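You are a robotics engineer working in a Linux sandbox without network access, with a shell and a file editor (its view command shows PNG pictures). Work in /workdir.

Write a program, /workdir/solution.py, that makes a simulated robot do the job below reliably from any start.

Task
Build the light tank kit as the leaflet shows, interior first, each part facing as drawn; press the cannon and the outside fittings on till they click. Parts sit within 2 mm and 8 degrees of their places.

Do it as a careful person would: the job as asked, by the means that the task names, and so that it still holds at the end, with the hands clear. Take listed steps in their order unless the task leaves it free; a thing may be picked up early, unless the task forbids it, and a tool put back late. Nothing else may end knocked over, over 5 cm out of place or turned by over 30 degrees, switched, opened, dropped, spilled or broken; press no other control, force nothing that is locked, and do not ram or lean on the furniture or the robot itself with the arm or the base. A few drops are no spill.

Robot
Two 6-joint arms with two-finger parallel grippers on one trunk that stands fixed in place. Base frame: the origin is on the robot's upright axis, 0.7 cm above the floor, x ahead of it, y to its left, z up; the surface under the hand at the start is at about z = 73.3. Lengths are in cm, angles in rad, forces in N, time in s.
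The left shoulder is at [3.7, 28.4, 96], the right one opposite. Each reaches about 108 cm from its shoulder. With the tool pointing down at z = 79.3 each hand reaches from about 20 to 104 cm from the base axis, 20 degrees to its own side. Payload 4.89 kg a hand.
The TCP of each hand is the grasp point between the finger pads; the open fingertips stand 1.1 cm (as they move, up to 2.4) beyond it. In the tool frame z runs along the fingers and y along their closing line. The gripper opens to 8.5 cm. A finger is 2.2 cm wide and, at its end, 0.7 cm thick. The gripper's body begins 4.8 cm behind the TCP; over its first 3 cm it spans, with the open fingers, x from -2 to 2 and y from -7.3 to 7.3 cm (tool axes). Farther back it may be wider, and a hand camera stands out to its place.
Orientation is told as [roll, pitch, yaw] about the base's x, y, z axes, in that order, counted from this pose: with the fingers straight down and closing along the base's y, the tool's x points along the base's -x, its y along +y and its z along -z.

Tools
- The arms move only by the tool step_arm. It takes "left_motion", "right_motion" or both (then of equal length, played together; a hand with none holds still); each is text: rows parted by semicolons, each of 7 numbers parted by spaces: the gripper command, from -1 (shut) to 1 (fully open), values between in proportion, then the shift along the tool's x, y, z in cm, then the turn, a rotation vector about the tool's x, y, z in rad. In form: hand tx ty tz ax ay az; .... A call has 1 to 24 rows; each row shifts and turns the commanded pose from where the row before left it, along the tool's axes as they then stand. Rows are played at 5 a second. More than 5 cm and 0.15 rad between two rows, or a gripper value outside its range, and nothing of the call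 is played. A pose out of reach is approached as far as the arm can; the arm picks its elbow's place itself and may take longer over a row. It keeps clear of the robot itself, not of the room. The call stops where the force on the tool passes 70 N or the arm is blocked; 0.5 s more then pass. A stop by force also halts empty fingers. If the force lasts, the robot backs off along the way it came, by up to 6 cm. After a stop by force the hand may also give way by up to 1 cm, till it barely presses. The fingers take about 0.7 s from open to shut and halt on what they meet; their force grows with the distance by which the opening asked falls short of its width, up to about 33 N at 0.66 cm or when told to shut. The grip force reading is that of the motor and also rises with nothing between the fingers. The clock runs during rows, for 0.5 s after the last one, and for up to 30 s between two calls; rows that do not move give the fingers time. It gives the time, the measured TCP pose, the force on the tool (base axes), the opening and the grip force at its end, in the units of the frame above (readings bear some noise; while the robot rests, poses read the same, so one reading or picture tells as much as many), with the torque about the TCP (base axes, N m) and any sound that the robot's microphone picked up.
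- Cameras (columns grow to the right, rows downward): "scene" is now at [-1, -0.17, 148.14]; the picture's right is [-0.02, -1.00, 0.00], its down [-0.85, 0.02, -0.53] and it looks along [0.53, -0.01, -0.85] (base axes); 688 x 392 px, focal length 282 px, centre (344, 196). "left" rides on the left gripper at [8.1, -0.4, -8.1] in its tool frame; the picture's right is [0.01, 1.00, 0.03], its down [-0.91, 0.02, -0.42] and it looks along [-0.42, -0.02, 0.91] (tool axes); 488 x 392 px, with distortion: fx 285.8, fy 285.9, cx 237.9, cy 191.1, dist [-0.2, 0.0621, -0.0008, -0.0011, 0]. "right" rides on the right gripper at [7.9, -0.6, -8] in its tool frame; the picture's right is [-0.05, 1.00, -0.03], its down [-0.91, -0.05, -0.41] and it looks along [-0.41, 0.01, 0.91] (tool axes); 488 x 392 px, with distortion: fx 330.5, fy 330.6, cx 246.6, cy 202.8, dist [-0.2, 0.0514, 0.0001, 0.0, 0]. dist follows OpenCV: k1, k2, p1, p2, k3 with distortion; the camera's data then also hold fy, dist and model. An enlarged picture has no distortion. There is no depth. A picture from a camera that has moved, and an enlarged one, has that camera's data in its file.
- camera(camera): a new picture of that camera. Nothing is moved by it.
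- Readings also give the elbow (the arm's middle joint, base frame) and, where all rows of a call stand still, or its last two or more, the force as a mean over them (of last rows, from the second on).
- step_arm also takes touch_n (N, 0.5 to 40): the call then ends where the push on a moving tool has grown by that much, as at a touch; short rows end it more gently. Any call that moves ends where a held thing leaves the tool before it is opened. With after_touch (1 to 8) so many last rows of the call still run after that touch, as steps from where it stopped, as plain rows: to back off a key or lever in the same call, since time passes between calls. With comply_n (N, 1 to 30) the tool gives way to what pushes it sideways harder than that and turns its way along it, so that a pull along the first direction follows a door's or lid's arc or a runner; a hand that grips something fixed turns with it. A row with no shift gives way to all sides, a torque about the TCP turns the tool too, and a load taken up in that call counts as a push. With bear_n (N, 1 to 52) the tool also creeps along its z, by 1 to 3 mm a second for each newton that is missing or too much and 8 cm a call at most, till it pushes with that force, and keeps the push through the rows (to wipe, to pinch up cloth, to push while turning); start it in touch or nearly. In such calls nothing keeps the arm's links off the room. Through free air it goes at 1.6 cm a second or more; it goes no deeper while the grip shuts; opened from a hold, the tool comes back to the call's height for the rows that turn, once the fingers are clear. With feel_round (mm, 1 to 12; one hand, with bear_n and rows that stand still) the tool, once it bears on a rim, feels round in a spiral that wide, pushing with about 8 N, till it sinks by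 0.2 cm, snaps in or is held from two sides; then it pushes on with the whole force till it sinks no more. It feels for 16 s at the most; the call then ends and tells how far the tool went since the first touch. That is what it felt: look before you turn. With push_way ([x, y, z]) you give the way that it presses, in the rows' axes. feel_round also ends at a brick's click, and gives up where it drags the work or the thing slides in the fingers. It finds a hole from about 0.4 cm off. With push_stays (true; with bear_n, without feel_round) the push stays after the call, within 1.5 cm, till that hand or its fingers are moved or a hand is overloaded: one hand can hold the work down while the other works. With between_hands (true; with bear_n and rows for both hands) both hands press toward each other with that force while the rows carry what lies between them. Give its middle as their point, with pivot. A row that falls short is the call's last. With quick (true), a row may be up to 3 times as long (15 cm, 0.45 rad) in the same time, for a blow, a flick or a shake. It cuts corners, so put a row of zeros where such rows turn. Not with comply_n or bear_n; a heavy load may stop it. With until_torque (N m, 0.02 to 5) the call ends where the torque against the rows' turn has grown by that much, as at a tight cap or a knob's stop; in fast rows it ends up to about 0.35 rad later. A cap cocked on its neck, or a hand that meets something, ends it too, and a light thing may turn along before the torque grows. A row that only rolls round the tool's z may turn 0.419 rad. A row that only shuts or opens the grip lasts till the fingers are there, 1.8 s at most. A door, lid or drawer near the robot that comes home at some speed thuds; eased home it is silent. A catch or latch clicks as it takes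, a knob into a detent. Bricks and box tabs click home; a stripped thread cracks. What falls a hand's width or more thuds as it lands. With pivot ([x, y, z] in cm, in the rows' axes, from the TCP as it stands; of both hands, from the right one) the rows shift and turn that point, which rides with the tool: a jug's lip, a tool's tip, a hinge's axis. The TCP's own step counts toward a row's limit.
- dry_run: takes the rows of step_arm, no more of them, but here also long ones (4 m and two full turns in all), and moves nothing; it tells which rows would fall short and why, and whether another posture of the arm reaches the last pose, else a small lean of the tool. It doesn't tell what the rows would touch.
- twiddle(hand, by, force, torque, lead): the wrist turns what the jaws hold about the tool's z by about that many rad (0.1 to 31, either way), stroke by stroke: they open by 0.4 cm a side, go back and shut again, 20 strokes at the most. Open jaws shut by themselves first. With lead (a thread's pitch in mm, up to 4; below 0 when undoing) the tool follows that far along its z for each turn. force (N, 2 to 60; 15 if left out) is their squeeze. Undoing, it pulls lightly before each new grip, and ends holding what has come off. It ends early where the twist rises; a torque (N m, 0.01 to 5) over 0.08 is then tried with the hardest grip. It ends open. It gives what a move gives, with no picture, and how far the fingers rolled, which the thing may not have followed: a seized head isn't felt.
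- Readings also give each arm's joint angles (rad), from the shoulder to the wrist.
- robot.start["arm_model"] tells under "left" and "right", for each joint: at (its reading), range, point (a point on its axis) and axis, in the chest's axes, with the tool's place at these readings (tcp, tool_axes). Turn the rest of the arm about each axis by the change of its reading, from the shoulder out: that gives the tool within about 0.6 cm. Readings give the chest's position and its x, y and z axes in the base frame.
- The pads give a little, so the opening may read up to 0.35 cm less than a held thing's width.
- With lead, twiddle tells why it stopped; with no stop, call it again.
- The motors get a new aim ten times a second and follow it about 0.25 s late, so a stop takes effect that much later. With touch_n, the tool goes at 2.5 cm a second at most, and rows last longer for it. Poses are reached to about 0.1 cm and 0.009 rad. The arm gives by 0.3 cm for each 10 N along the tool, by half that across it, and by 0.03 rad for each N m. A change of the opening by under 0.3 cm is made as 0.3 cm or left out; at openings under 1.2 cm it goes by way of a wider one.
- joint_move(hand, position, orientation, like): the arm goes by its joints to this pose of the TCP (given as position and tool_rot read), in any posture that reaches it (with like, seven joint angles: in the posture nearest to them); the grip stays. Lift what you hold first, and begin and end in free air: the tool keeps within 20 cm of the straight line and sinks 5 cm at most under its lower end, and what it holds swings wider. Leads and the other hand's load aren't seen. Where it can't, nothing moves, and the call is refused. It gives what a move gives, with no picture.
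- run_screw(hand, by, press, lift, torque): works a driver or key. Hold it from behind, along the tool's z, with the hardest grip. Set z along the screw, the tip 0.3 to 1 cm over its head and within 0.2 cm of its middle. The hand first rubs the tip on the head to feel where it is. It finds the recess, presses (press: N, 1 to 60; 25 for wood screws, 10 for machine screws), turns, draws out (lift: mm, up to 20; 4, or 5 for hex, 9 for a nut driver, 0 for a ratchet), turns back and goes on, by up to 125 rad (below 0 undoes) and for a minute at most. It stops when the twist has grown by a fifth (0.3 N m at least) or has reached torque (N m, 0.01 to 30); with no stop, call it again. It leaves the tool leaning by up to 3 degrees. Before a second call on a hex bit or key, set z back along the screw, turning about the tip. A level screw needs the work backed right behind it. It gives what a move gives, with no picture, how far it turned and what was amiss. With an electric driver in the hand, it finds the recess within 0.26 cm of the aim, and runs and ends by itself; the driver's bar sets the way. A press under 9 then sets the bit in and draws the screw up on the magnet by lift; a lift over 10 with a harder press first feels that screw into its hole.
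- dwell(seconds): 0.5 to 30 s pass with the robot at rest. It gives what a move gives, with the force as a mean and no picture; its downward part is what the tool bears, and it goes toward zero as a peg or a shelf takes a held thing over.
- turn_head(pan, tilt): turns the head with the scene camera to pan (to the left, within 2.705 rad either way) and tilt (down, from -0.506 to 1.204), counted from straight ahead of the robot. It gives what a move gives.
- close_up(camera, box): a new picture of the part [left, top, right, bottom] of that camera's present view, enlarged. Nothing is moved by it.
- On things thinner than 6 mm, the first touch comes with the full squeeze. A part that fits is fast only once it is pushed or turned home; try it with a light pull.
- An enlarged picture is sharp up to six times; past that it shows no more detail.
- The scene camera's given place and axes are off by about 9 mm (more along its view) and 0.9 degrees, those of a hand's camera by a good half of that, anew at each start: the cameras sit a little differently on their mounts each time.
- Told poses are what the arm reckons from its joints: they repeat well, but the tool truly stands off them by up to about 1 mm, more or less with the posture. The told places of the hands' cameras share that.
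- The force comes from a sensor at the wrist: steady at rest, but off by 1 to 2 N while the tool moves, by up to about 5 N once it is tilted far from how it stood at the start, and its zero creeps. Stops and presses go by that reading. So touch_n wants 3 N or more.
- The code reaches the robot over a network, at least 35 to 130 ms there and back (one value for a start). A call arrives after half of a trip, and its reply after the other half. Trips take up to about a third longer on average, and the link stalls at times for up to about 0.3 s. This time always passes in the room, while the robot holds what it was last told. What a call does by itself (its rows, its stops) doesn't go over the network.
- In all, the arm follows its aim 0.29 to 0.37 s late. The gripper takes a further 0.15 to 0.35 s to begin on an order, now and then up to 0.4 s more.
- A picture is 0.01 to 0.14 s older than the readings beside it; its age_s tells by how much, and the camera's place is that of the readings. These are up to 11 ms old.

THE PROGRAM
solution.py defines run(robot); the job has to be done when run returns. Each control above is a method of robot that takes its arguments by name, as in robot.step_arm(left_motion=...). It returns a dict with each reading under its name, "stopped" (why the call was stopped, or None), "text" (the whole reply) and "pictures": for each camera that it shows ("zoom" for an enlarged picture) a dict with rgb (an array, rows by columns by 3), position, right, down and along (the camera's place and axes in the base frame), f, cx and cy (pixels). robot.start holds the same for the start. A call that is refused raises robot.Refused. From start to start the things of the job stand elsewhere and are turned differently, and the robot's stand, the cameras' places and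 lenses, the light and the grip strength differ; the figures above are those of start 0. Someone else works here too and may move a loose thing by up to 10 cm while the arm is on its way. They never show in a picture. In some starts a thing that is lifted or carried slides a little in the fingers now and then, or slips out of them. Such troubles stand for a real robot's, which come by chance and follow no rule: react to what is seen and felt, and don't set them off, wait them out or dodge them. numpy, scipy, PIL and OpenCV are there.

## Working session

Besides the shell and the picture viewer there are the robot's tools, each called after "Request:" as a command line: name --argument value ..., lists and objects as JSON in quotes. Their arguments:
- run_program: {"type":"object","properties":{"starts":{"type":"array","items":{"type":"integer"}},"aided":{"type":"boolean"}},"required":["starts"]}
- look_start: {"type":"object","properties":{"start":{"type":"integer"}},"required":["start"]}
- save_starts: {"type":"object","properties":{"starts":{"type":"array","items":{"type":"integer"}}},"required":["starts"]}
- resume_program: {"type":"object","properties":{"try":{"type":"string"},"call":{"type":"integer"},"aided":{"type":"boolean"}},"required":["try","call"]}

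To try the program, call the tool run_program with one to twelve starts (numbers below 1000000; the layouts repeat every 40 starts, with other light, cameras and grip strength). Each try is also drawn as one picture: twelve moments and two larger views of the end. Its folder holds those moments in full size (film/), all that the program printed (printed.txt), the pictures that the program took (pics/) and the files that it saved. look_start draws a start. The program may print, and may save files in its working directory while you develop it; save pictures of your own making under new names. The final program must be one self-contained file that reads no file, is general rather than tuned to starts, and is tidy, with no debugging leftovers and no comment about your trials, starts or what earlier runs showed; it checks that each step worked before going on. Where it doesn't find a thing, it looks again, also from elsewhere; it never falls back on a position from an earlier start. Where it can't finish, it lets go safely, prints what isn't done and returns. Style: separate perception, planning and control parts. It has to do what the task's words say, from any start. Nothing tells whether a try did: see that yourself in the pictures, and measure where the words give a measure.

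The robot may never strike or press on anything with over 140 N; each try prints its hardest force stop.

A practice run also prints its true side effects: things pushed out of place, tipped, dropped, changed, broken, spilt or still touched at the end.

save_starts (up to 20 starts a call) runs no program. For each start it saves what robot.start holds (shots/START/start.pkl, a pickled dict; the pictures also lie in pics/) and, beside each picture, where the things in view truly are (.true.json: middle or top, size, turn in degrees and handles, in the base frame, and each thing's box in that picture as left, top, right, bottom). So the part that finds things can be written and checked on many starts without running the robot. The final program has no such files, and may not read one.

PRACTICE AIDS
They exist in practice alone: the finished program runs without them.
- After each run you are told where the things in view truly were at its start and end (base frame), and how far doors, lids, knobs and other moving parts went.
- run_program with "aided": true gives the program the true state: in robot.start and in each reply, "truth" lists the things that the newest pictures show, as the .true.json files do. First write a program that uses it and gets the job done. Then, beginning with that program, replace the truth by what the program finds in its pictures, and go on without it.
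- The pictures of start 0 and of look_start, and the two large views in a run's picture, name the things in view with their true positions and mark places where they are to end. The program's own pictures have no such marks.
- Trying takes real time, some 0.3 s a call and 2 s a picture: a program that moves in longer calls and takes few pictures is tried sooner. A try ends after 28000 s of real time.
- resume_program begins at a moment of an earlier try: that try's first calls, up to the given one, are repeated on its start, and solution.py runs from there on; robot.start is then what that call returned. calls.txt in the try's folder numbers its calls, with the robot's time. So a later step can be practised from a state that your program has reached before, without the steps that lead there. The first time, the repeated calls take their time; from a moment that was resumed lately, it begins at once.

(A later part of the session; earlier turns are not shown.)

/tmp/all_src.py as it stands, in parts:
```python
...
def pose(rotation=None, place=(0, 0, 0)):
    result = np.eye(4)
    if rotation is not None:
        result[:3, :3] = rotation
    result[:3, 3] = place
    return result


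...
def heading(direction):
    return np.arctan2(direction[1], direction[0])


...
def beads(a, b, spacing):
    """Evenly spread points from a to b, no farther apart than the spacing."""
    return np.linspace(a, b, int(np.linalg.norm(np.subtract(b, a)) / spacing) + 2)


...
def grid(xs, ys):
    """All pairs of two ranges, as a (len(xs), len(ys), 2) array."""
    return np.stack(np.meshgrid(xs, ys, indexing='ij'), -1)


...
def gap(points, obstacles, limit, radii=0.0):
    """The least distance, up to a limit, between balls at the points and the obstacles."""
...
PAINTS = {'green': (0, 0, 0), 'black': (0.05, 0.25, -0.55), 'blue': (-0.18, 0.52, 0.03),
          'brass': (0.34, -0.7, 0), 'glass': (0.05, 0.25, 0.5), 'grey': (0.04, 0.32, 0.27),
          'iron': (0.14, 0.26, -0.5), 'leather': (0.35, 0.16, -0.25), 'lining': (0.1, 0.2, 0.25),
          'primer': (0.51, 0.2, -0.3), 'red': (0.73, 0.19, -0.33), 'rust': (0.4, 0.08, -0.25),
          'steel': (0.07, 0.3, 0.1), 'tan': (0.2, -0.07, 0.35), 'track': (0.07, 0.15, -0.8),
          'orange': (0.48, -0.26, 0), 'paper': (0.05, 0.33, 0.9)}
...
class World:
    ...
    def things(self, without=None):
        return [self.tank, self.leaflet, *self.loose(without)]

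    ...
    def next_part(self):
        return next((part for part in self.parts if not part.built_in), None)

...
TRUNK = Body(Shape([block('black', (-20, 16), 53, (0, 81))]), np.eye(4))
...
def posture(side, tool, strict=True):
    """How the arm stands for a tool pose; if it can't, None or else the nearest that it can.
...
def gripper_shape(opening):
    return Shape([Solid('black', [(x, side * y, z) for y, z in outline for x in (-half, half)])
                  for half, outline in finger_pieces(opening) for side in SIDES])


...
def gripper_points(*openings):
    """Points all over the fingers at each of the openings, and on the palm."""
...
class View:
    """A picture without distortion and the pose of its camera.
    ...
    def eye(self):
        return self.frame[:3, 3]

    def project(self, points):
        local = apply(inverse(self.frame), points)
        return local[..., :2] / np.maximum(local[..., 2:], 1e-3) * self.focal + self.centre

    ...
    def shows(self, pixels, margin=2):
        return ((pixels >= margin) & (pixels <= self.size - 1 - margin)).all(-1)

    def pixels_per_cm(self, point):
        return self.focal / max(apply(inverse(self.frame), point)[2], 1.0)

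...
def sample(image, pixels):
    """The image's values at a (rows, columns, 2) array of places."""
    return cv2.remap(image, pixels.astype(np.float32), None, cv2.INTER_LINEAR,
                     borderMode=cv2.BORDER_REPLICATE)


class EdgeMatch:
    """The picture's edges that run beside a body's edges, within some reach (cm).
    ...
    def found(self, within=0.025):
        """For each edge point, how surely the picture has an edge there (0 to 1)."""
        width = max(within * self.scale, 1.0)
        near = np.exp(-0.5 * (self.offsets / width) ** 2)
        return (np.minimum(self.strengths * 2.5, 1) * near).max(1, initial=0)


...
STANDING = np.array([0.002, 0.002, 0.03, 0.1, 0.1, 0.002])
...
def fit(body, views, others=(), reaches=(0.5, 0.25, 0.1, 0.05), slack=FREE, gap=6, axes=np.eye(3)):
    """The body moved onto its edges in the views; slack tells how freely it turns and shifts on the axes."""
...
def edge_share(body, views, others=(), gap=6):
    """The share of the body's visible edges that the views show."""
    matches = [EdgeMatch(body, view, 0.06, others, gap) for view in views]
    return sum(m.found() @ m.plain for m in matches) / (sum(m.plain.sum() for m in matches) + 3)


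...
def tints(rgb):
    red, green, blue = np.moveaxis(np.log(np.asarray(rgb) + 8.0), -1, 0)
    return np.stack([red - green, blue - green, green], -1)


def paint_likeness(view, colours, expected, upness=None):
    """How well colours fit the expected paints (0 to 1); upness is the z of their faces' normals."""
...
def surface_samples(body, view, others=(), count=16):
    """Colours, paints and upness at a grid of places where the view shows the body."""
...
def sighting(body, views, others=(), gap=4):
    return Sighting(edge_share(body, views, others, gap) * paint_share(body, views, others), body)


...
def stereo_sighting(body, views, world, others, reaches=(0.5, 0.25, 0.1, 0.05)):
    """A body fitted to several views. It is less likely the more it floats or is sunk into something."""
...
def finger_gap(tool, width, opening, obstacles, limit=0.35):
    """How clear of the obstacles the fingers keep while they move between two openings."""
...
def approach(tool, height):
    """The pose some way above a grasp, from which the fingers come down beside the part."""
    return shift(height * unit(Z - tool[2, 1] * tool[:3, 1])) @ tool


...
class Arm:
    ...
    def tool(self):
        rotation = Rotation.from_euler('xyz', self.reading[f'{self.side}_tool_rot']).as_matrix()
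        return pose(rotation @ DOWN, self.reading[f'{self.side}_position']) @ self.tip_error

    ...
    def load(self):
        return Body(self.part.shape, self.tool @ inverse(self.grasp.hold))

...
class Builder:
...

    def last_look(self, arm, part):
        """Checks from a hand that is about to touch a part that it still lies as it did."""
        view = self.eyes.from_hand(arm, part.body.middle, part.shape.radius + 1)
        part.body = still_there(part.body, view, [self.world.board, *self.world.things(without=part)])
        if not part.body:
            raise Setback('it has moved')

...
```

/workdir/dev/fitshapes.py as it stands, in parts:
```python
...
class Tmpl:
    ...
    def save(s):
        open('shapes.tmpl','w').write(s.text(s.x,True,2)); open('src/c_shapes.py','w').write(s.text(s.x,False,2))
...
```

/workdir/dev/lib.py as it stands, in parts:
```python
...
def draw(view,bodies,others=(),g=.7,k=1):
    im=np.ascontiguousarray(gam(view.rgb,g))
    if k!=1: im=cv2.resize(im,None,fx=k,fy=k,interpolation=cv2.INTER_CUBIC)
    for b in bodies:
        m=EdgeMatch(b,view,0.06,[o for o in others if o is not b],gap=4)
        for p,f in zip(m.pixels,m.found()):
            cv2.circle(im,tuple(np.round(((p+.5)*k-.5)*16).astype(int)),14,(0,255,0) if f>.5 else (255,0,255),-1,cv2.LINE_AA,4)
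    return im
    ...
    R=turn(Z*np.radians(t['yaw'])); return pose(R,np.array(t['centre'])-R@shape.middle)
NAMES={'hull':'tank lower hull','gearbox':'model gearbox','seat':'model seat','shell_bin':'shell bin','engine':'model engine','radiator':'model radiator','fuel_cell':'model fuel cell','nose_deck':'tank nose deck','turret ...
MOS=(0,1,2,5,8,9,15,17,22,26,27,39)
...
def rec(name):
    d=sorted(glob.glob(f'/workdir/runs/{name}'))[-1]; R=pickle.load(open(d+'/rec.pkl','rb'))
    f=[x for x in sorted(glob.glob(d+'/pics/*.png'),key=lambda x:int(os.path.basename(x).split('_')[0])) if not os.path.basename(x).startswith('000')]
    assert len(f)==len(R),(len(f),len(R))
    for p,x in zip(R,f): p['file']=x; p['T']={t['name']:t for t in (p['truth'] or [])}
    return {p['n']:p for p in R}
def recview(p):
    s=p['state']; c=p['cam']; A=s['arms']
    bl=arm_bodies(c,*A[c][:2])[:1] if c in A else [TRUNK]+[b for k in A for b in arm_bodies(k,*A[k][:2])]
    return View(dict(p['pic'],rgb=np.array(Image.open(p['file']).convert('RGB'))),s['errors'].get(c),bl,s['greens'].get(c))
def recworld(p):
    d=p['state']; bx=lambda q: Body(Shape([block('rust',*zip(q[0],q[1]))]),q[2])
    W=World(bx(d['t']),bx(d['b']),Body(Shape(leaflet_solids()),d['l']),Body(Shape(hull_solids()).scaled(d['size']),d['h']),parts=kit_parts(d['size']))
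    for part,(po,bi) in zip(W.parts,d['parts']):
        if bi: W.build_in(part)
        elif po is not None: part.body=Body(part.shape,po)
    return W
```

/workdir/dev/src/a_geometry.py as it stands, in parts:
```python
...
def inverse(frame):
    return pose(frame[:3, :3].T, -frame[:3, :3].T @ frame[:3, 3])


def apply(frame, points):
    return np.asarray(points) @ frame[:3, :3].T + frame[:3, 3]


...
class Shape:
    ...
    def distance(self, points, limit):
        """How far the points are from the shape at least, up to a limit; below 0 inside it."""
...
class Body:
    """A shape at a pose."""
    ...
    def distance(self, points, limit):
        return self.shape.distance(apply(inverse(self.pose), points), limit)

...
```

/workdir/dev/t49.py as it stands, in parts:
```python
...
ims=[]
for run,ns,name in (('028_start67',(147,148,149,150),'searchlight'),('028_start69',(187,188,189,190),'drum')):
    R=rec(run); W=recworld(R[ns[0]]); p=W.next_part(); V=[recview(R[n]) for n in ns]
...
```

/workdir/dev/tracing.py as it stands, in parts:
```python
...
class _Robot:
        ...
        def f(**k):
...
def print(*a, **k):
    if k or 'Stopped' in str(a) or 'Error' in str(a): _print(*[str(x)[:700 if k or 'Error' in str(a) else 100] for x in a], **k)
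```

View /workdir/dev/v/a.png

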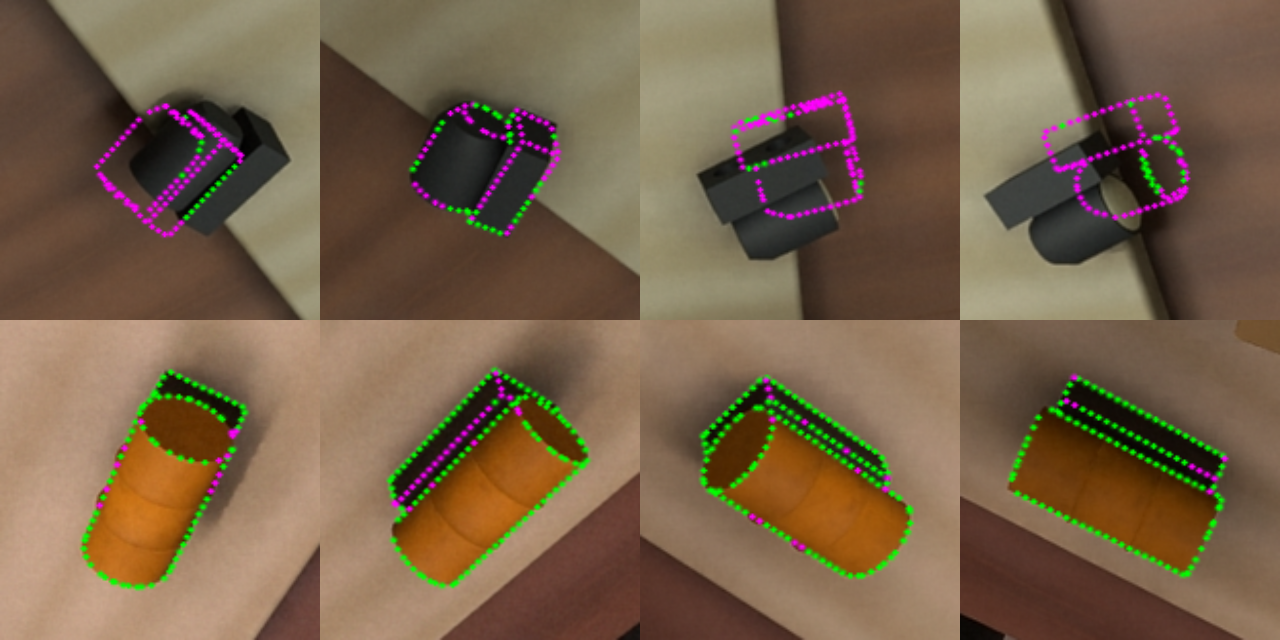

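```bash
cd /workdir/dev; cat > t50.py <<'EOF'
from lib import *
import collections
D=[]
for d in sys.argv[1:]:
    try: R=rec(d)
    except Exception: continue
    done=set()
    for n,p in R.items():
        if not ({'last_look','pick_up'}&set(p['where'])) or not p['state']: continue
        W=recworld(p); q=W.next_part()
        if not q or not q.body or W.parts.index(q) in done: continue
        v=recview(p); others=[W.board,*W.things(without=q)]; b=fit(q.body,[v],others,(.25,.1,.05),STANDING)
        if edge_share(b,[v],others,4)<.55: continue
        done.add(W.parts.index(q)); c,pa,up=surface_samples(b,v,others,30)
        D.append((d,q.kind.name,v.green,c,pa,up))
pickle.dump(D,open('/tmp/col_%s.pkl'%sys.argv[1],'wb'))
EOF
rm -f /tmp/col_*; cat par.sh; ./par.sh t50.py $(cd ../runs; ls -d 014* 016* 018* 020* 021* 026* 027* 028*) ; cat > t51.py <<'EOF'
from lib import *
import collections
D=sum((pickle.load(open(f,'rb')) for f in glob.glob('/tmp/col_*.pkl')),[]); S=collections.defaultdict(list); PS=collections.defaultdict(list)
class V: pass
for d,k,g,c,pa,up in D:
    V.green=g; PS[k].append((round(float(paint_likeness(V,c,np.array([PAINTS[x] for x in pa]),up).mean()),2),d[9:]))
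    for q in set(pa):
        m=(pa==q)
        if m.sum()>40: S[q].append(np.median(tints(c[m])-g-PAINTS[q]-np.clip(1-up[m],0,1.2)[:,None]*[.05,-.08,-.75],0))
np.set_printoptions(precision=2)
for q,v in S.items(): v=np.array(v); print(q.ljust(8),len(v),'mean',v.mean(0),'sd',v.std(0),'min',v.min(0),'max',v.max(0))
for k,v in PS.items(): print(k,len(v),'%.2f'%np.median([x[0] for x in v]),*['%.2f@%s'%x for x in sorted(v)[:4]])
EOF
python t51.py
```

```text
#!/bin/bash
# usage: par.sh script args...  (two processes)
export OMP_NUM_THREADS=1 OPENBLAS_NUM_THREADS=1; s=$1; shift; a=(); b=(); i=0
for x in "$@"; do if ((i++%2)); then b+=($x); else a+=($x); fi; done
python $s ${a[@]} > /tmp/o1.txt 2>&1 & python $s ${b[@]} > /tmp/o2.txt 2>&1; wait; cat /tmp/o1.txt /tmp/o2.txt
blue     60 mean [ 0.   -0.   -0.35] sd [0.02 0.04 0.15] min [-0.03 -0.08 -0.7 ] max [ 0.05  0.07 -0.07]
steel    283 mean [-0.   -0.03 -0.11] sd [0.03 0.04 0.29] min [-0.07 -0.13 -0.96] max [0.08 0.06 0.62]
leather  60 mean [ 0.02 -0.06 -0.32] sd [0.04 0.07 0.21] min [-0.08 -0.2  -0.88] max [0.12 0.08 0.07]
iron     278 mean [-0.   -0.04 -0.2 ] sd [0.03 0.05 0.24] min [-0.06 -0.17 -0.89] max [0.09 0.11 0.32]
brass    60 mean [ 0.04 -0.19 -0.17] sd [0.05 0.19 0.12] min [-0.06 -0.63 -0.46] max [0.14 0.22 0.08]
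lining   60 mean [-0.02  0.02 -0.09] sd [0.02 0.03 0.21] min [-0.05 -0.05 -0.58] max [0.01 0.09 0.41]
black    282 mean [ 0.01  0.01 -0.36] sd [0.02 0.06 0.25] min [-0.03 -0.17 -1.11] max [0.08 0.13 0.2 ]
grey     59 mean [ 0.01 -0.02 -0.19] sd [0.01 0.02 0.12] min [-0.01 -0.07 -0.45] max [0.03 0.04 0.18]
red      59 mean [ 0.04 -0.04 -0.3 ] sd [0.07 0.11 0.17] min [-0.13 -0.26 -0.74] max [0.21 0.18 0.07]
green    368 mean [ 0.   -0.03 -0.31] sd [0.01 0.04 0.13] min [-0.03 -0.16 -0.65] max [0.04 0.06 0.04]
rust     54 mean [ 0.07 -0.05 -0.34] sd [0.04 0.07 0.16] min [-0.01 -0.25 -0.71] max [ 0.14  0.14 -0.05]
tan      189 mean [ 0.01 -0.03 -0.39] sd [0.03 0.06 0.19] min [-0.05 -0.21 -0.95] max [ 0.08  0.09 -0.04]
orange   88 mean [-0.02 -0.15 -0.19] sd [0.04 0.14 0.15] min [-0.11 -0.83 -0.6 ] max [0.08 0.12 0.17]
glass    9 mean [ 0.02 -0.06  0.1 ] sd [0.03 0.04 0.3 ] min [-0.01 -0.14 -0.29] max [ 0.06 -0.02  0.43]
track    2 mean [ 0.16 -0.23  0.15] sd [0.03 0.11 0.37] min [ 0.13 -0.34 -0.22] max [ 0.2  -0.13  0.52]
gearbox 60 0.86 0.62@33 0.62@73 0.63@77 0.71@39
seat 60 0.74 0.45@15 0.46@9 0.47@15 0.49@23
shell bin 60 0.81 0.67@23 0.72@14 0.72@17 0.72@25
engine 59 0.88 0.70@71 0.73@24 0.77@31 0.78@14
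radiator 60 0.94 0.66@36 0.66@36 0.68@17 0.77@20
fuel cell 59 0.88 0.70@8 0.71@67 0.72@34 0.75@12
nose deck 59 0.91 0.65@36 0.75@38 0.76@1 0.76@36
turret deck 54 0.93 0.77@2 0.80@36 0.81@1 0.82@15
exhaust deck 54 0.82 0.68@72 0.69@16 0.70@26 0.70@9
grille deck 53 0.77 0.66@1 0.68@27 0.68@39 0.69@28
turret 50 0.91 0.68@34 0.68@9 0.72@72 0.74@39
cannon 50 0.97 0.84@37 0.86@67 0.89@77 0.90@36
searchlight 49 0.91 0.68@14 0.71@21 0.81@65 0.82@29
cupola 48 0.86 0.66@33 0.66@36 0.67@29 0.67@72
hatch 47 0.85 0.52@36 0.55@11 0.65@74 0.70@12
crate 92 0.90 0.38@28 0.47@77 0.48@13 0.50@15
drum 88 0.91 0.37@69 0.54@23 0.59@23 0.68@36
```

```bash
cd /workdir/dev; cat > t52.py <<'EOF'
from lib import *
R=rec('028_start74'); p=R[178]; W=recworld(p); q=W.next_part(); tool=p['state']['arms']['left'][0].copy(); print(tool)
tool[:3,3]=[33.83,0.5,77.42]; st=posture('left',tool)
for nm,b in [('table',W.table),('board',W.board),('tank',W.tank),('trunk',TRUNK),('part',q.body)]:
    print(nm,'fingers %.2f'%finger_gap(tool,4.45,4.45,[b],3),'limbs',[round(float(gap(beads(a,c,1.),[b],6,r)),1) for a,c,r in st.limbs])
print(W.level,W.table.pose[2,3],q.body.bottom,[t['centre'] for t in p['truth'] if 'drum' in t['name']],q.body.middle)
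ims=[cv2.resize(draw(recview(R[n]),[q.body,W.board],[W.tank],g=1),(488,392)) for n in (176,177,178)]
Image.fromarray(np.hstack(ims)).save('v/a.png')
EOF
python t52.py
```

```text
[[-0.533 -0.71  -0.46  33.701]
 [-0.537  0.705 -0.464  0.651]
 [ 0.653  0.    -0.757 81.595]
 [ 0.     0.     0.     1.   ]]
table fingers 1.94 limbs [6.0, 6.0, 6.0, 6.0, 6.0, 6.0, 6.0]
board fingers 1.09 limbs [6.0, 6.0, 6.0, 6.0, 6.0, 6.0, 6.0]
tank fingers -0.06 limbs [6.0, 6.0, 6.0, 6.0, 6.0, 2.9, 6.0]
trunk fingers 3.00 limbs [6.0, 6.0, 6.0, 6.0, 6.0, 6.0, 6.0]
part fingers 0.14 limbs [6.0, 6.0, 6.0, 6.0, 6.0, 6.0, 6.0]
73.94485372364635 73.09485372364635 73.94485372364635 [] [32.688 -0.407 74.897]
```

View /workdir/dev/v/a.png

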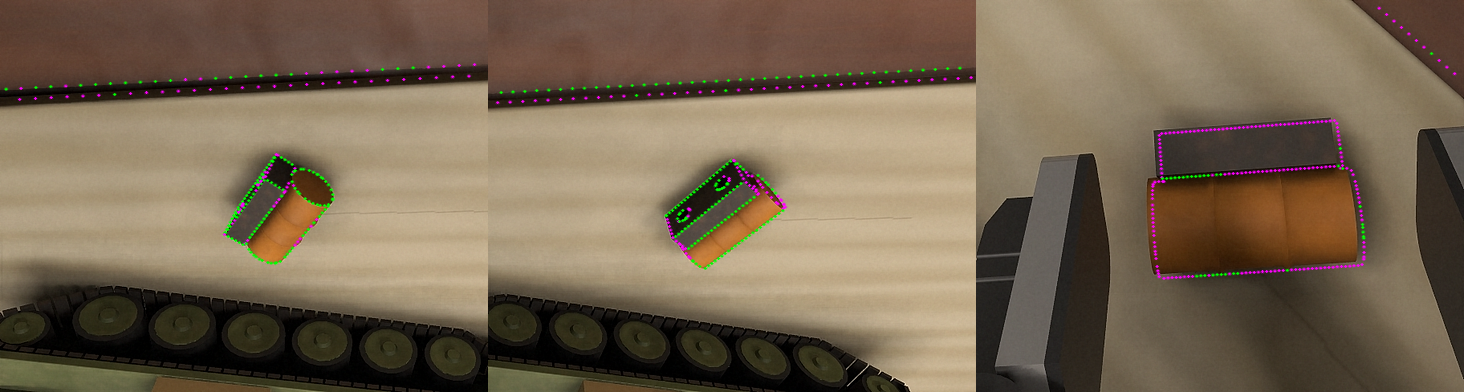

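```bash
cd /workdir/dev; grep -n "def underneath" -B14 -A14 src/a_geometry.py; grep -n "^def gap" -A12 src/a_geometry.py; grep -n "def hull_solids" -A16 src/c_shapes.py | cut -c1-170; cat >> t52.py <<'EOF'
G=gripper_shape(4.45)
for h in np.arange(-.6,2.1,.3):
    t=approach(tool,h); P=apply(t,gripper_points(4.45)); d=W.tank.distance(P,2); i=d.argmin()
    print('%.1f'%h,'%.2f'%finger_gap(t,4.45,4.45,[W.tank],2),apply(inverse(t),P[i]),apply(inverse(W.tank.pose),P[i])/q.size,'%.2f'%gap(apply(W.tank.pose,W.tank.shape.underneath),[Body(G,t)],2))
EOF
python t52.py | tail -n 9
```

```text
147-    def scaled(self, factor):
148-        return Shape([Solid(s.paint, s.points * factor, s.smooth) for s in self.solids])
149-
150-    @cached_property
151-    def firm(self):
152-        """The shape without its thin trimmings."""
153-        return Shape([solid for solid in self.solids if np.ptp(solid.points, axis=0).min() > 0.545])
154-
155-    @cached_property
156-    def skeleton(self):
157-        """Points along its edges, a few millimetres apart."""
158-        return thinned(np.vstack([beads(a, b, 0.3) for a, b in self.points[self.edges]]), 0.4)
159-
160-    @cached_property
161:    def underneath(self):
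162-        """Points in the free room under whatever juts out from it."""
163-        points = thinned(np.vstack([self.skeleton - Z * drop for drop in np.arange(0, self.high[2], 0.4)]), 0.4)
164-        points = points[points[:, 2] > 0]
165-        return points[self.distance(points, 0.6) > 0.5]
166-
167-    @cached_property
168-    def centre_of_mass(self):
169-        volumes = [ConvexHull(solid.points).volume for solid in self.solids]
170-        return np.average(self.bounds.mean(1), axis=0, weights=volumes)
171-
172-    def cast(self, eye, rays):
173-        """For unit rays from the eye: distance to the first hit, its solid (or -1) and normal."""
174-        distance = np.full(len(rays), np.inf)
175-        solid = np.full(len(rays), -1)
287:def gap(points, obstacles, limit, radii=0.0):
288-    """The least distance, up to a limit, between balls at the points and the obstacles."""
289-    least, radii = limit, np.broadcast_to(radii, len(points))
290-    for body in obstacles:
291-        near = body.is_near(points, limit + radii[:, None])
292-        if near.any():
293-            least = min(least, (body.distance(points[near], limit + radii.max()) - radii[near]).min())
294-    return least
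295-
296-
10:def hull_solids():
11-    top, floor = 4.4, 1.69
12-    solids = [block('primer', 10.55, 3.54, (1.0, floor)),
13-              wedge('green', [(11.2, 1.0), (11.2, top), (12.38, 3.03)], 4.61)]
14-    for side in SIDES:
15-        solids += [block('green', (side * 10.55, side * 11.2), 4.61, (1.0, top)),
16-                   block('green', 10.55, (side * 3.54, side * 4.61), (1.0, top)),
17-                   block('lining', (side * 10.55, side * (10.55 - 0.005)), 3.54, (floor, top)),
18-                   block('lining', 10.55, (side * 3.54, side * (3.54 - 0.005)), (floor, top)),
19-                   block('green', 11.79, (side * 4.61, side * 6.8), (4.05, top)),
20-                   wedge('track', [(-8.8, 0), (8.8, 0), (11.6, 2.2), (11.4, 3.6), (-11.4, 3.6), (-11.6, 2.2)],
21-                         (side * 4.8, side * 6.6))]
22-        solids += [peg(x, side * 4.1, top) for x in (-8.56, -3.21, 2.39, 8.3)]
23-        solids += [peg(x, side * 5.8, top) for x in (-8.91, -7.11, 1.09, 3.7)]
24-        solids += [peg(x, side * y, floor - 0.05, 'steel') for x, y in (
25-            (-9.3, 0.8), (-7.31, 1.2), (-3.71, 1.15), (1.49, 0.9), (5.49, 0.7), (8.68, 1.0))]
26-    return solids
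-0.3 0.08 [-0.75  -5.275 -2.699] [-0.241 -6.874  4.221] 2.00
0.0 -0.06 [-1.4   -5.275 -2.699] [-0.656 -6.664  4.107] 2.00
0.3 -0.01 [-1.4   -5.275 -2.699] [-0.655 -6.666  4.39 ] 2.00
0.6 0.26 [-1.4   -5.275 -2.699] [-0.653 -6.669  4.673] 2.00
0.9 0.30 [ 0.    -5.275 -2.699] [ 0.245 -7.129  5.812] 2.00
1.2 0.34 [-0.75  -5.275 -2.699] [-0.235 -6.886  5.637] 2.00
1.5 0.38 [-0.75  -5.275 -2.699] [-0.233 -6.888  5.92 ] 2.00
1.8 0.47 [-0.75  -5.086 -2.255] [-0.069 -7.171  5.882] 2.00
2.1 0.58 [-0.75  -5.086 -2.255] [-0.068 -7.173  6.165] 2.00
```

```bash
cd /workdir/dev; cat src/gg_strays.py; grep -n "def searchlight_solids" -A8 src/c_shapes.py | cut -c1-170
```

```text
# ======================================================================================
# Perception: finding a part that has fallen and may lie any way up
# ======================================================================================

class Sketches:
    """A shape as it looks from all round: for each way, some points on its edges and on its faces."""

    WAYS, EDGES, FACES = 200, 40, 20

    def __init__(self, shape):
        self.ways = np.float32([turn(Z * k * np.pi * (3 - np.sqrt(5))) @ [np.sqrt(1 - height ** 2), 0, height]
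                                for k, height in enumerate(np.linspace(1, -1, self.WAYS))])
        points, tangents, paints = zip(*(self._sketch(shape, way) for way in self.ways))
        self.points, self.tangents = np.float32(points - shape.middle), np.float32(tangents)
        self.paints = np.array(paints)

    def _sketch(self, shape, way, distance=25):
        def evenly(weights, count):
            return np.searchsorted(np.cumsum(weights), (np.arange(count) + 0.5) / count * np.sum(weights))

        eye = shape.middle + distance * way
        points, tangents, plain = shape.outline(eye, shape.radius / 20, shape.radius / 15)
        plane = grid(*2 * [np.linspace(-shape.radius, shape.radius, 30)]).reshape(-1, 2)
        rays = unit(plane @ turn(turn_between(Z, way))[:, :2].T - distance * way)
        depth, solid, _ = shape.cast(eye, rays)
        edges, faces = evenly(plain ** 2, self.EDGES), evenly(solid >= 0, self.FACES)
        return (np.vstack([points[edges], eye + rays[faces] * depth[faces, None]]), tangents[edges],
                paint_channels(shape)[solid[faces]])


class Clues:
    """A view's edges and paints as coarse maps; clutter, and paint where known things are, count for less."""

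    def __init__(self, view, pitch, things):
        self.view, self.pitch = view, pitch
        pixels = grid(*(np.arange(-pitch, count + pitch, pitch) for count in view.size))
        picture = sample(cv2.GaussianBlur(view.rgb, (0, 0), 0.4 * pitch), pixels)
        rays = view.rays(pixels.reshape(-1, 2))
        reaches = np.min([body.cast(view.eye, rays)[0] for body in (*things, *view.blockers)], axis=0)
        depths = (reaches * (rays @ view.frame[:3, 2])).reshape(pixels.shape[:2])
        self.depths = np.where(view.shows(pixels, 0), depths, 0)
        maps = [edges - 0.5 * cv2.blur(edges, (13, 13)) for edges in edge_maps(picture)]
        maps += [paint_likeness(view, picture, tint) * (1 - 0.3 * np.isfinite(depths)) for tint in PAINTS.values()]
        self.maps = np.array(maps, np.float32)

    def shares(self, sketches, turns, places):
        """For many turns of a shape and places of its middle, how much of its edges and its paints show."""
        camera, count = inverse(self.view.frame), sketches.EDGES
        turns, places = np.float32(camera[:3, :3] @ turns).transpose(0, 2, 1), np.float32(apply(camera, places))
        way = ((turns @ places[..., None])[..., 0] @ sketches.ways.T).argmin(1)
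        x, y, z = np.moveaxis(sketches.points[way] @ turns + places[:, None], -1, 0)
        along_x, along_y, along_z = np.moveaxis(sketches.tangents[way] @ turns, -1, 0)
        x, y = x / z, y / z
        across = np.arctan2(along_x - x[:, :count] * along_z, y[:, :count] * along_z - along_y)
        channels = np.hstack([np.round(across * DIRECTIONS / np.pi).astype(int) % DIRECTIONS, sketches.paints[way]])
        cells = tuple(np.clip((flat * self.view.focal + centre) / self.pitch + 1.5, 0, size - 1).astype(int)
                      for flat, centre, size in zip((x, y), self.view.centre, self.depths.shape))
        values = np.where(z < self.depths[cells] + 0.3, self.maps[(channels, *cells)], 0.15)
        return values[:, :count].mean(1), values[:, count:].mean(1)


def lowered(shape, turns, places, grounds, cell=0.3):
    """The places of a shape's middle once it is lowered, in each of the turns, onto the grounds."""
    low, high = places.min(0) - shape.radius - 1, places.max(0) + shape.radius + 1
    spots = grid(*(np.arange(a, b, cell) for a, b in zip(low[:2], high[:2]))) @ [X, Y]
    sky = (low + high) / 2 + 1e4 * Z
    rays = unit(spots.reshape(-1, 3) - sky)
    relief = sky[2] - np.min([body.cast(sky, rays)[0] for body in grounds], axis=0).reshape(spots.shape[:2])
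    heights = np.zeros(len(places))
    for point in shape.skeleton[::max(len(shape.skeleton) // 60, 1)] - shape.middle:
        turned = turns @ point
        cells = np.round((places + turned - low)[:, :2] / cell).astype(int)
        heights = np.maximum(heights, relief[tuple(cells.T)] - turned[:, 2])
    return np.column_stack([places[:, :2], heights])


def stray_proposals(views, shape, spot, extent, things, grounds, brood=40):
    """The bodies that fit the views best, bred from a host of random ones that lie on the grounds round a spot."""
    def scores(pitch):
        clues = [Clues(view, pitch * view.pixels_per_cm(spot), things) for view in views]
        batches = [slice(first, first + 2000) for first in range(0, len(turns), 2000)]
        shares = [np.mean([each.shares(sketches, turns[some], places[some]) for each in clues], 0) for some in batches]
        return np.hstack(shares).prod(0)

    random, sketches, cell = np.random.default_rng(0), Sketches(shape), 0.12 + shape.radius / 18
    turns = Rotation.from_quat(random.normal(size=(400_000, 4))).as_matrix()
    places = lowered(shape, turns, spot + random.uniform(-extent, extent, (len(turns), 3)), grounds)
    order = np.argsort(-scores(cell))
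    for count, spread in ((2000, 1), (700, 0.8), (300, 0.6), (150, 0.45), (100, 0.35), (60, 0.25)):
        parents = np.repeat(order[:count], brood)
        changes = random.normal(0, spread, (len(parents), 6))
        changes[::brood] = 0
        turns = Rotation.from_rotvec(0.13 * changes[:, :3]).as_matrix() @ turns[parents]
        places = places[parents] + 1.2 * cell * changes[:, 3:]
        unfooted = (places - lowered(shape, turns, places, grounds))[:, 2]
        broods = (scores(cell * max(spread, 0.5)) / (1 + (unfooted / 5 / cell) ** 4)).reshape(count, brood)
        order = (broods.argmax(1) + brood * np.arange(count))[np.argsort(-broods.max(1))]
    return [Body(shape, pose(turns[k], places[k] - turns[k] @ shape.middle)) for k in order]


def sight_stray(views, part, spot, extent, world):
    """The best sighting of a part that may lie any way up near a spot, also on or in the tank."""
    def best_apart(bodies):
        sightings = (stereo_sighting(body, views, world, [world.board, *things], (0.8, 0.5, 0.25, 0.1, 0.05))
                     for body in bodies)
        return best(seen for seen in sightings if not any(overlap(seen.body, other) for other in things))

    things, unlike = world.things(without=part), []
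    for body in stray_proposals(views, part.shape, spot, extent, things, [world.table, world.board, *things]):
        if all(np.abs(body.points - other.points).max() > 0.4 for other in unlike):
            unlike.append(body)
    seen = best_apart(unlike[:25])
    seen = best([seen, best_apart(flips(seen.body, part.kind.symmetry))])
    for turning, shifting in np.random.default_rng(0).normal(0, 0.3, (40 * bool(seen.body), 2, 3)):
        shake = shift(shifting) @ turned_about(seen.body.middle, 1.5 * turning / part.shape.radius)
        seen = best([seen, best_apart([seen.body.moved(shake)])])
    return seen


122:def searchlight_solids():
123-    return [block('black', 1.1, 0.6, (0, 0.8)), *holes(0.55, 0),
124-            lathe('black', [(0.5, -0.9), (0.7, -0.5), (0.7, 0.92)], X).at(z=1.4),
125-            lathe('glass', [(0.6, 0.92), (0.3, 1.04)], X).at(z=1.4)]
126-
127-
128-def hatch_solids():
129-    return [lathe('tan', [(1.05, 0), (1.05, 0.91), (0.8, 1.2), (0.4, 1.3)], facets=36), *holes(0, 0)]
130-
```

```bash
cd /workdir/dev; cat > t53.py <<'EOF'
from lib import *
R=rec('028_start67'); ns=(147,148,149,150); W=recworld(R[ns[0]]); p=W.next_part(); V=[recview(R[n]) for n in ns]
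t=next(R[n]['T']['model searchlight'] for n in R if n>140 and 'model searchlight' in R[n]['T']); print({k:t[k] for k in ('centre','yaw','tilt')},W.level)
others=[W.board,*W.things(without=p)]; rng=np.random.default_rng(0); S=[]
for k in range(150):
    Rm=Rotation.random(random_state=rng).as_matrix()
    while abs(np.degrees(np.arccos(Rm[2,2]))-t['tilt'])>8: Rm=Rotation.random(random_state=rng).as_matrix()
    b=fit(Body(p.shape,pose(Rm,np.array(t['centre'])-Rm@p.shape.middle)),V,others); S.append(sighting(b,V,others))
S.sort(key=lambda s:-s.likeness); b=S[0].body
print([round(s.likeness,2) for s in S[:8]],b.pose,b.middle,b.bottom,edge_share(b,V,others,4),stereo_sighting(b,V,W,others).likeness,gap(b.skeleton,[W.table],1),gap(b.skeleton,[W.board],1)); np.save('true67.npy',b.pose)
ims=[]
for v in V:
    px=v.project(b.middle).astype(int); h=int(3.2*v.pixels_per_cm(b.middle))
    im=draw(v,[b,W.board],others+[b],g=.8); ims.append(cv2.resize(im[max(px[1]-h,0):px[1]+h,max(px[0]-h,0):px[0]+h],(320,320)))
Image.fromarray(np.hstack(ims)).save('v/a.png')
EOF
python t53.py
```

```text
{'centre': [89.9, -25.1, 76.0], 'yaw': -34.0, 'tilt': 86} 75.27607628893921
[np.float64(0.59), np.float64(0.58), np.float64(0.58), np.float64(0.58), np.float64(0.58), np.float64(0.58), np.float64(0.58), np.float64(0.42)] [[  0.834   0.048  -0.55   90.42 ]
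 [ -0.552   0.066  -0.831 -24.198]
 [ -0.003   0.997   0.081  75.85 ]
 [  0.      0.      0.      1.   ]] [ 89.862 -25.042  75.933] 75.26738383402586 0.6539260321414725 0.0328798351402135 0.8413075450866501 1
```

View /workdir/dev/v/a.png

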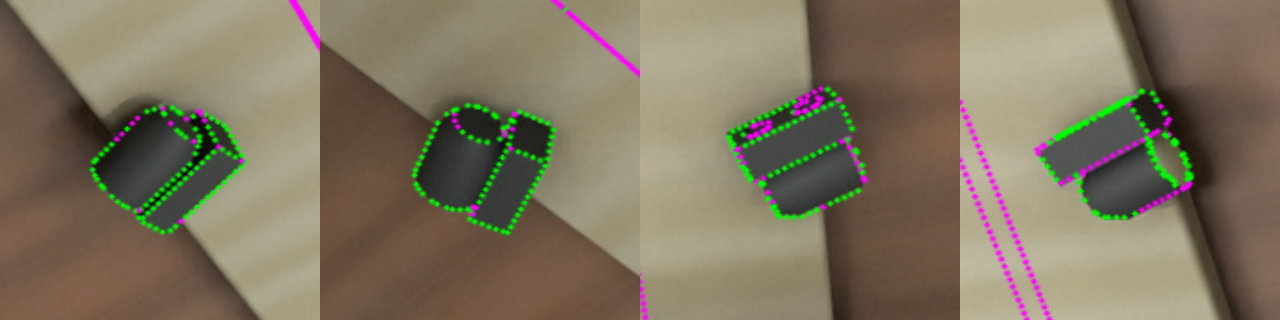

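```bash
cd /workdir/dev; cat >> lib.py <<'EOF'
def recpano(R,which=1):
    """which-th panorama of a run, as a View, and its wide picture record"""
    ns=[n for n,p in R.items() if 'panorama' in p['where'] and '_enlarged' not in p['where']]; n=ns[which]; p=R[n]; wide=recview(p); T=[]
    while n+1 in R and 'panorama' in R[n+1]['where'] and n+1 not in ns: n+=1; T.append(recview(R[n]))
    rgb=cv2.resize(wide.rgb,None,fx=6,fy=6); centre=(wide.centre+.5)*6
    for piece in T:
        factor=wide.focal*6/piece.focal; M=np.column_stack([factor*np.eye(2),centre-.5-factor*piece.centre])
        inside=cv2.warpAffine(np.ones(piece.size[::-1],np.float32),M,rgb.shape[1::-1])>.999
        c=cv2.warpAffine(piece.rgb,M,rgb.shape[1::-1])[inside]; rgb[inside]=c*rgb[inside].mean(0)/c.mean(0)
    return View(dict(p['pic'],rgb=rgb,f=wide.focal*6,cx=centre[0],cy=centre[1]),p['state']['errors'].get('scene'),wide.blockers,wide.green),p,R[n+1]
EOF
cat > t54.py <<'EOF'
from lib import *
for d in sys.argv[1:]:
    try: R=rec(d); V,p0,p1=recpano(R)
    except Exception as e: continue
    W0,W=recworld(p0),recworld(p1); b=W.board; m=EdgeMatch(b,V,.3,W.things()); sides=np.array([b.shape.low,b.shape.high])[:,:2]
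    loc=apply(inverse(b.pose),m.points); on=((np.abs(loc[:,None,:2]-sides)<.01)&(loc[:,2]>-.1)[:,None,None]).reshape(-1,4); f=m.found(.12)
    sh=(f@on)/(on.sum(0)+1); t=W.table.shape
    print(d[1:].replace('_start','/'),'%.1fx%.1f'%tuple(sides[1]-sides[0]),'T%.0fx%.0f'%tuple((t.high-t.low)[:2]),'d%.1f'%np.abs(sides-np.array([W0.board.shape.low,W0.board.shape.high])[:,:2]).max(),*([sh.round(1)] if sh.min()<.55 else []),end='; ')
EOF
./par.sh t54.py $(cd ../runs; ls -d 014* 016* 018* 020* 021* 026* 027* 028*)
```

```text
14/1 31.6x78.2 T80x119 d0.3 [0.5 1.  1.  1. ]; 14/2 31.4x78.1 T80x120 d0.2; 14/27 31.5x78.3 T64x119 d0.6; 14/39 29.7x75.5 T80x120 d0.5 [0.5 0.9 1.  0.9]; 14/9 29.4x75.3 T80x120 d0.3 [0.5 1.  1.  1. ]; 16/2 31.4x78.1 T80x120 d0.3; 18/10 30.9x76.7 T80x119 d0.2; 18/12 30.1x74.8 T80x119 d0.2 [0.5 1.  1.  0.9]; 18/25 30.4x75.6 T80x120 d0.3 [0.5 1.  1.  1. ]; 20/13 30.3x75.4 T79x120 d0.4 [0.5 0.9 1.  1. ]; 20/15 30.7x76.7 T80x120 d0.3; 20/18 31.2x79.0 T80x120 d0.3 [0.5 1.  1.  1. ]; 20/20 31.3x79.1 T80x120 d0.4 [0.5 1.  1.  1. ]; 20/36 29.0x73.9 T79x120 d0.3; 21/18 31.2x78.9 T80x120 d0.3 [0.5 1.  1.  1. ]; 21/23 30.3x75.7 T78x120 d0.2; 21/26 30.4x75.8 T62x120 d0.2; 21/29 31.0x77.3 T79x120 d0.3; 26/31 31.1x77.5 T80x120 d0.3; 26/33 29.8x74.2 T80x119 d0.3; 26/35 29.7x74.1 T80x120 d0.3; 27/28 29.8x74.8 T80x119 d0.2; 27/31 31.0x77.5 T80x120 d0.3; 27/34 31.0x77.8 T80x120 d0.3; 28/65 30.4x75.5 T80x120 d0.3 [0.5 1.  1.  1. ]; 28/68 29.5x75.0 T80x119 d0.3; 28/71 31.1x77.5 T80x120 d0.3; 28/73 29.7x74.0 T80x119 d0.4; 28/75 29.8x74.1 T80x120 d0.3; 28/77 31.1x77.3 T79x119 d0.2 [0.4 1.  1.  1. ]; 14/17 29.5x74.9 T79x119 d0.0; 14/22 29.7x74.2 T80x119 d0.3; 14/3 31.2x77.8 T78x119 d0.2; 14/8 30.7x76.5 T80x120 d0.5 [0.5 1.  1.  0.9]; 16/1 31.6x78.2 T80x120 d0.3 [0.5 1.  1.  1.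 ]; 16/39 29.7x75.5 T80x120 d0.5 [0.5 0.9 1.  0.9]; 18/11 31.1x77.6 T79x119 d0.4; 18/2 31.4x78.1 T80x120 d0.2; 18/36 28.9x73.9 T79x120 d0.4 [0.5 1.  1.  1. ]; 20/14 31.2x78.1 T80x119 d0.5; 20/16 29.8x74.0 T80x120 d0.3 [0.4 1.  1.  1. ]; 20/19 29.7x75.4 T80x119 d0.4 [0.5 0.9 1.  1. ]; 20/25 30.4x75.6 T80x120 d0.3 [0.5 0.9 1.  1. ]; 21/15 30.7x76.7 T80x120 d0.3; 21/21 30.5x75.8 T80x120 d0.3; 21/24 32.0x79.3 T80x119 d0.3; 21/28 29.5x74.9 T80x119 d0.2; 21/30 31.1x77.8 T80x120 d0.2; 26/32 30.6x76.3 T80x119 d0.4; 26/34 31.0x77.8 T80x119 d0.3; 26/37 30.8x76.9 T80x119 d0.3; 27/29 30.9x77.3 T80x120 d0.3; 27/32 30.6x76.4 T80x119 d0.4; 27/38 29.7x75.8 T79x119 d0.3 [0.5 1.  1.  0.9]; 28/67 30.6x73.3 T90x118 d0.2 [0.5 0.1 0.9 1. ]; 28/69 31.2x77.5 T79x120 d0.4 [0.5 0.9 1.  1. ]; 28/72 30.5x77.5 T81x122 d0.0 [0.4 0.2 0.3 0.3]; 28/74 31.0x77.7 T79x119 d0.3; 28/76 29.7x74.0 T80x120 d0.4; 28/78 30.5x76.0 T80x120 d0.3 [0.5 0.9 1.  1. ]; 
```

```bash
cd /workdir/dev; cat > t55.py <<'EOF'
from lib import *
ims=[]
for d in sys.argv[1:]:
    R=rec(d); V,p0,p1=recpano(R); W=recworld(p1); im=np.ascontiguousarray(V.rgb.clip(0,255).astype(np.uint8))
    for b in (W.board,W.table,W.leaflet):
        for a,c in V.project(b.points)[b.shape.edges]: cv2.line(im,tuple(np.int32(a)),tuple(np.int32(c)),(255,0,255),4)
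    ims.append(cv2.resize(im[200:2100,600:3500],(870,570),interpolation=cv2.INTER_AREA)); print(np.degrees([heading(b.pose[:3,0]) for b in (W.board,W.leaflet,W.tank)]))
Image.fromarray(np.hstack(ims)).save('v/a.png')
EOF
python t55.py 028_start67 028_start72; grep -n "SETBACK\|tank 0.*\[ *-\?[1-9]" ../runs/028_start72/trace.txt | cut -c1-150 | head; head -n 8 ../runs/028_start72/trace.txt | cut -c1-200
```

```text
[ 39.716  46.555 -48.319]
[ -5.328 167.306  69.559]
3:[ 110 p20] SETBACK it has moved
[  90 p18] CAL [49.7  -6.54 75.43] -110.17 size 1.0431 l0.79 l0.68 l0.58 l0.77 l0.81 l0.75 l0.64 r0.70 r0.76 r0.71 r0.82 r0.70 r0.72 r0.82 s0.85 15 {'left': '[-0.32 -0.13 -0.02] [ 0.2  0.2 -0.2]deg', 
[ 110 p20]   pre 0.08 [0.02 0.04 0.  ] [ 0.1  0.1 -0.3]deg
[ 110 p20] SETBACK it has moved
[ 234 p37] CAL [ 47.35 -10.19  75.4 ] -110.46 size 1.0428 l0.78 l0.64 l0.61 l0.76 l0.78 l0.72 l0.68 r0.73 r0.73 r0.76 r0.80 r0.72 r0.73 r0.82 s0.83 15 {'left': '[-0.28 -0.17  0.01] [ 0.1  0.1 -0.2]deg
[ 273 p39]   pre 0.65 [-0.01  0.01  0.  ] [ 0.1  0.1 -0.1]deg
[ 277 p39]       left  stopped in row 13 (left hand): changed by as much as was asked; the comma  [42.83 -5.19 82.2 ] [-0.1, 0.1, 0.7] 4.53
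[ 279 p39]       left bear3   [42.83 -5.18 82.2 ] [-0.5, 0.7, 2.8] 4.53
[ 287 p40]   pre 0.66 [0.01 0.02 0.  ] [ 0.1  0.  -0.1]deg
```

View /workdir/dev/v/a.png

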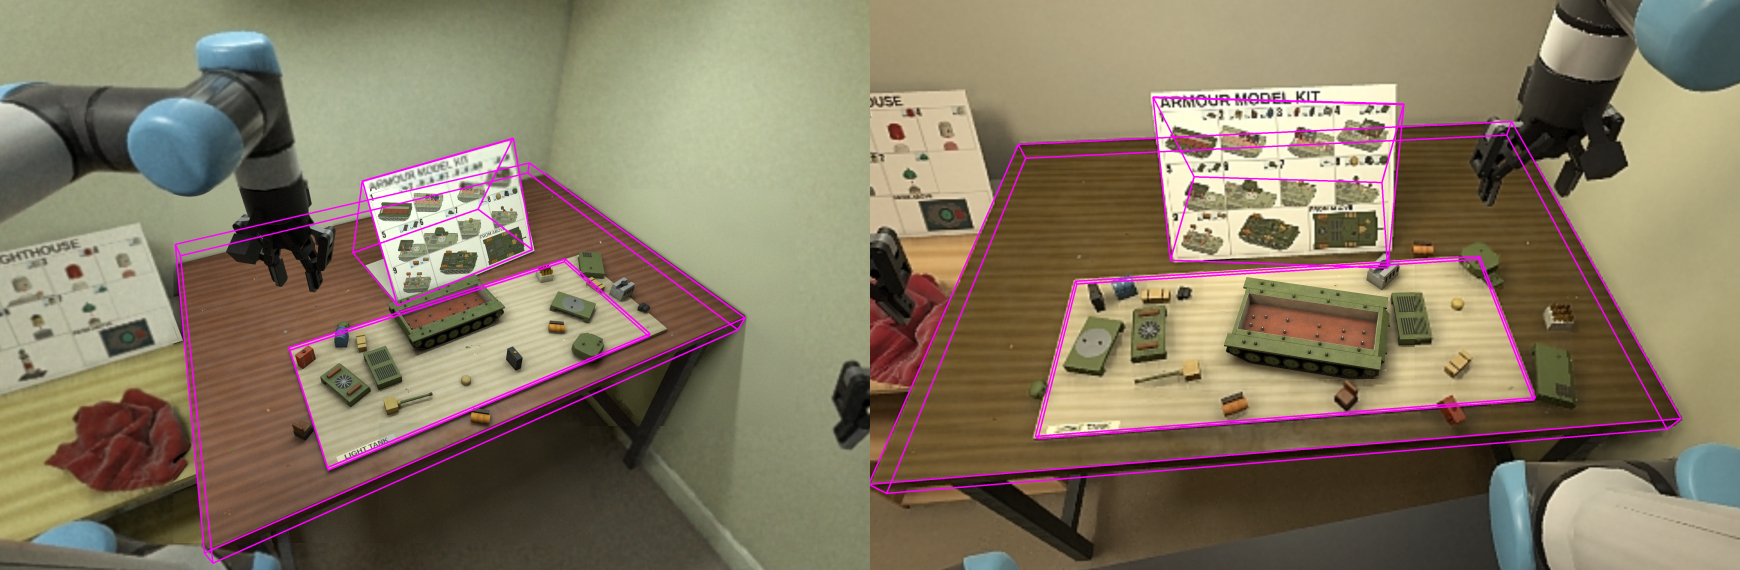

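```bash
cd /workdir/dev; cat > t56.py <<'EOF'
from lib import *
places = np.arange(-100, 100, 0.5); out=[]
for d in sys.argv[1:]:
    R=rec(d); n=[n for n,p in R.items() if 'from_head' in p['where'] and 'calibrate_cameras' in p['where']][-1]
    view=recview(R[n]); W=recworld(R[n+20]); frame=recworld(R[n+1]).board.pose
    points = apply(frame, grid(places, places) @ [X, Y]); pixels = view.project(points)
    hidden = view.hidden(points.reshape(-1, 3), [W.tank, W.leaflet, TRUNK]).reshape(points.shape[:2])
    unseen = cv2.dilate(np.uint8(hidden | ~view.shows(pixels)), np.ones((9, 9)))
    pic=np.where(unseen,np.nan,sample(view.tones, pixels)[...,2])
    c=apply(inverse(frame),W.board.points); out.append((d,pic.astype(np.float32),c.min(0)[:2],c.max(0)[:2]))
pickle.dump(out,open('/tmp/brd_%s.pkl'%sys.argv[1],'wb'))
EOF
./par.sh t56.py $(cd ../runs; ls -d 016* 018* 020* 021* 026* 027* 028* 014_start{27,9,17,22,3,8}); cat > t57.py <<'EOF'
import numpy as np,pickle,glob,warnings
warnings.simplefilter('ignore')
places = np.arange(-100, 100, 0.5); D=sum((pickle.load(open(f,'rb')) for f in glob.glob('/tmp/brd_*')),[])
dif=lambda a: np.roll(a,-1,0)-np.roll(a,1,0)
M={'median':lambda b:np.nanmedian(dif(b**3),1),'mean':lambda b:np.nanmean(dif(b**3),1),'q75':lambda b:dif(np.nanquantile(b,.75,1)**3),'q85':lambda b:dif(np.nanquantile(b,.85,1)**3),'q75lin':lambda b:dif(np.nanquantile(b,.75,1)),'q80sq':lambda b:dif(np.nanquantile(b,.8,1)**2)}
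for k,f in M.items():
    r=[]
    for d,pic,lo,hi in D:
        if d=='028_start67': lo=lo-[0,4.7]
        for ax,span,rng in ((0,(-35,35),((-30,-8),(3,22))),(1,(lo[0],hi[0]),((-52,-26),(26,52)))):
            b=(pic if ax==0 else pic.T)[:,(places>span[0])&(places<span[1])]; s=np.nan_to_num(np.where(np.isfinite(dif(b)).sum(1)<16,0,f(b)))
            for sg,t,(a,z) in ((1,lo[ax],rng[0]),(-1,hi[ax],rng[1])):
                near=abs(places-t)<.8; far=(abs(places-t)>1.7)&(places>a)&(places<z)
                r.append(((sg*s)[far].max()/max((sg*s)[near].max(),1e-9),d[9:],ax,sg))
    print(k,*['%.2f@%s/%d%+d'%x for x in sorted(r,reverse=True)[:7]])
EOF
python t57.py
```

```text
median 0.99@67/1+1 0.78@27/1+1 0.56@34/1+1 0.51@74/1+1 0.50@34/1+1 0.44@38/0+1 0.39@2/1+1
mean 1.24@67/1+1 1.12@27/1+1 0.62@34/1+1 0.62@34/1+1 0.56@30/1+1 0.54@2/1+1 0.52@74/1+1
q75 0.77@27/1+1 0.65@26/1+1 0.57@67/1+1 0.45@34/1+1 0.44@71/1+1 0.43@38/0+1 0.41@22/0+1
q85 0.43@22/0+1 0.43@27/1+1 0.36@29/0+1 0.36@29/0+1 0.33@35/0+1 0.32@14/1+1 0.31@3/1+1
q75lin 1.16@22/0+1 1.05@38/0+1 0.97@19/0+1 0.95@29/0+1 0.94@35/0+1 0.88@29/0+1 0.85@37/0+1
q80sq 0.65@22/0+1 0.62@38/0+1 0.53@29/0+1 0.52@35/0+1 0.51@29/0+1 0.47@19/0+1 0.47@37/0+1
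```

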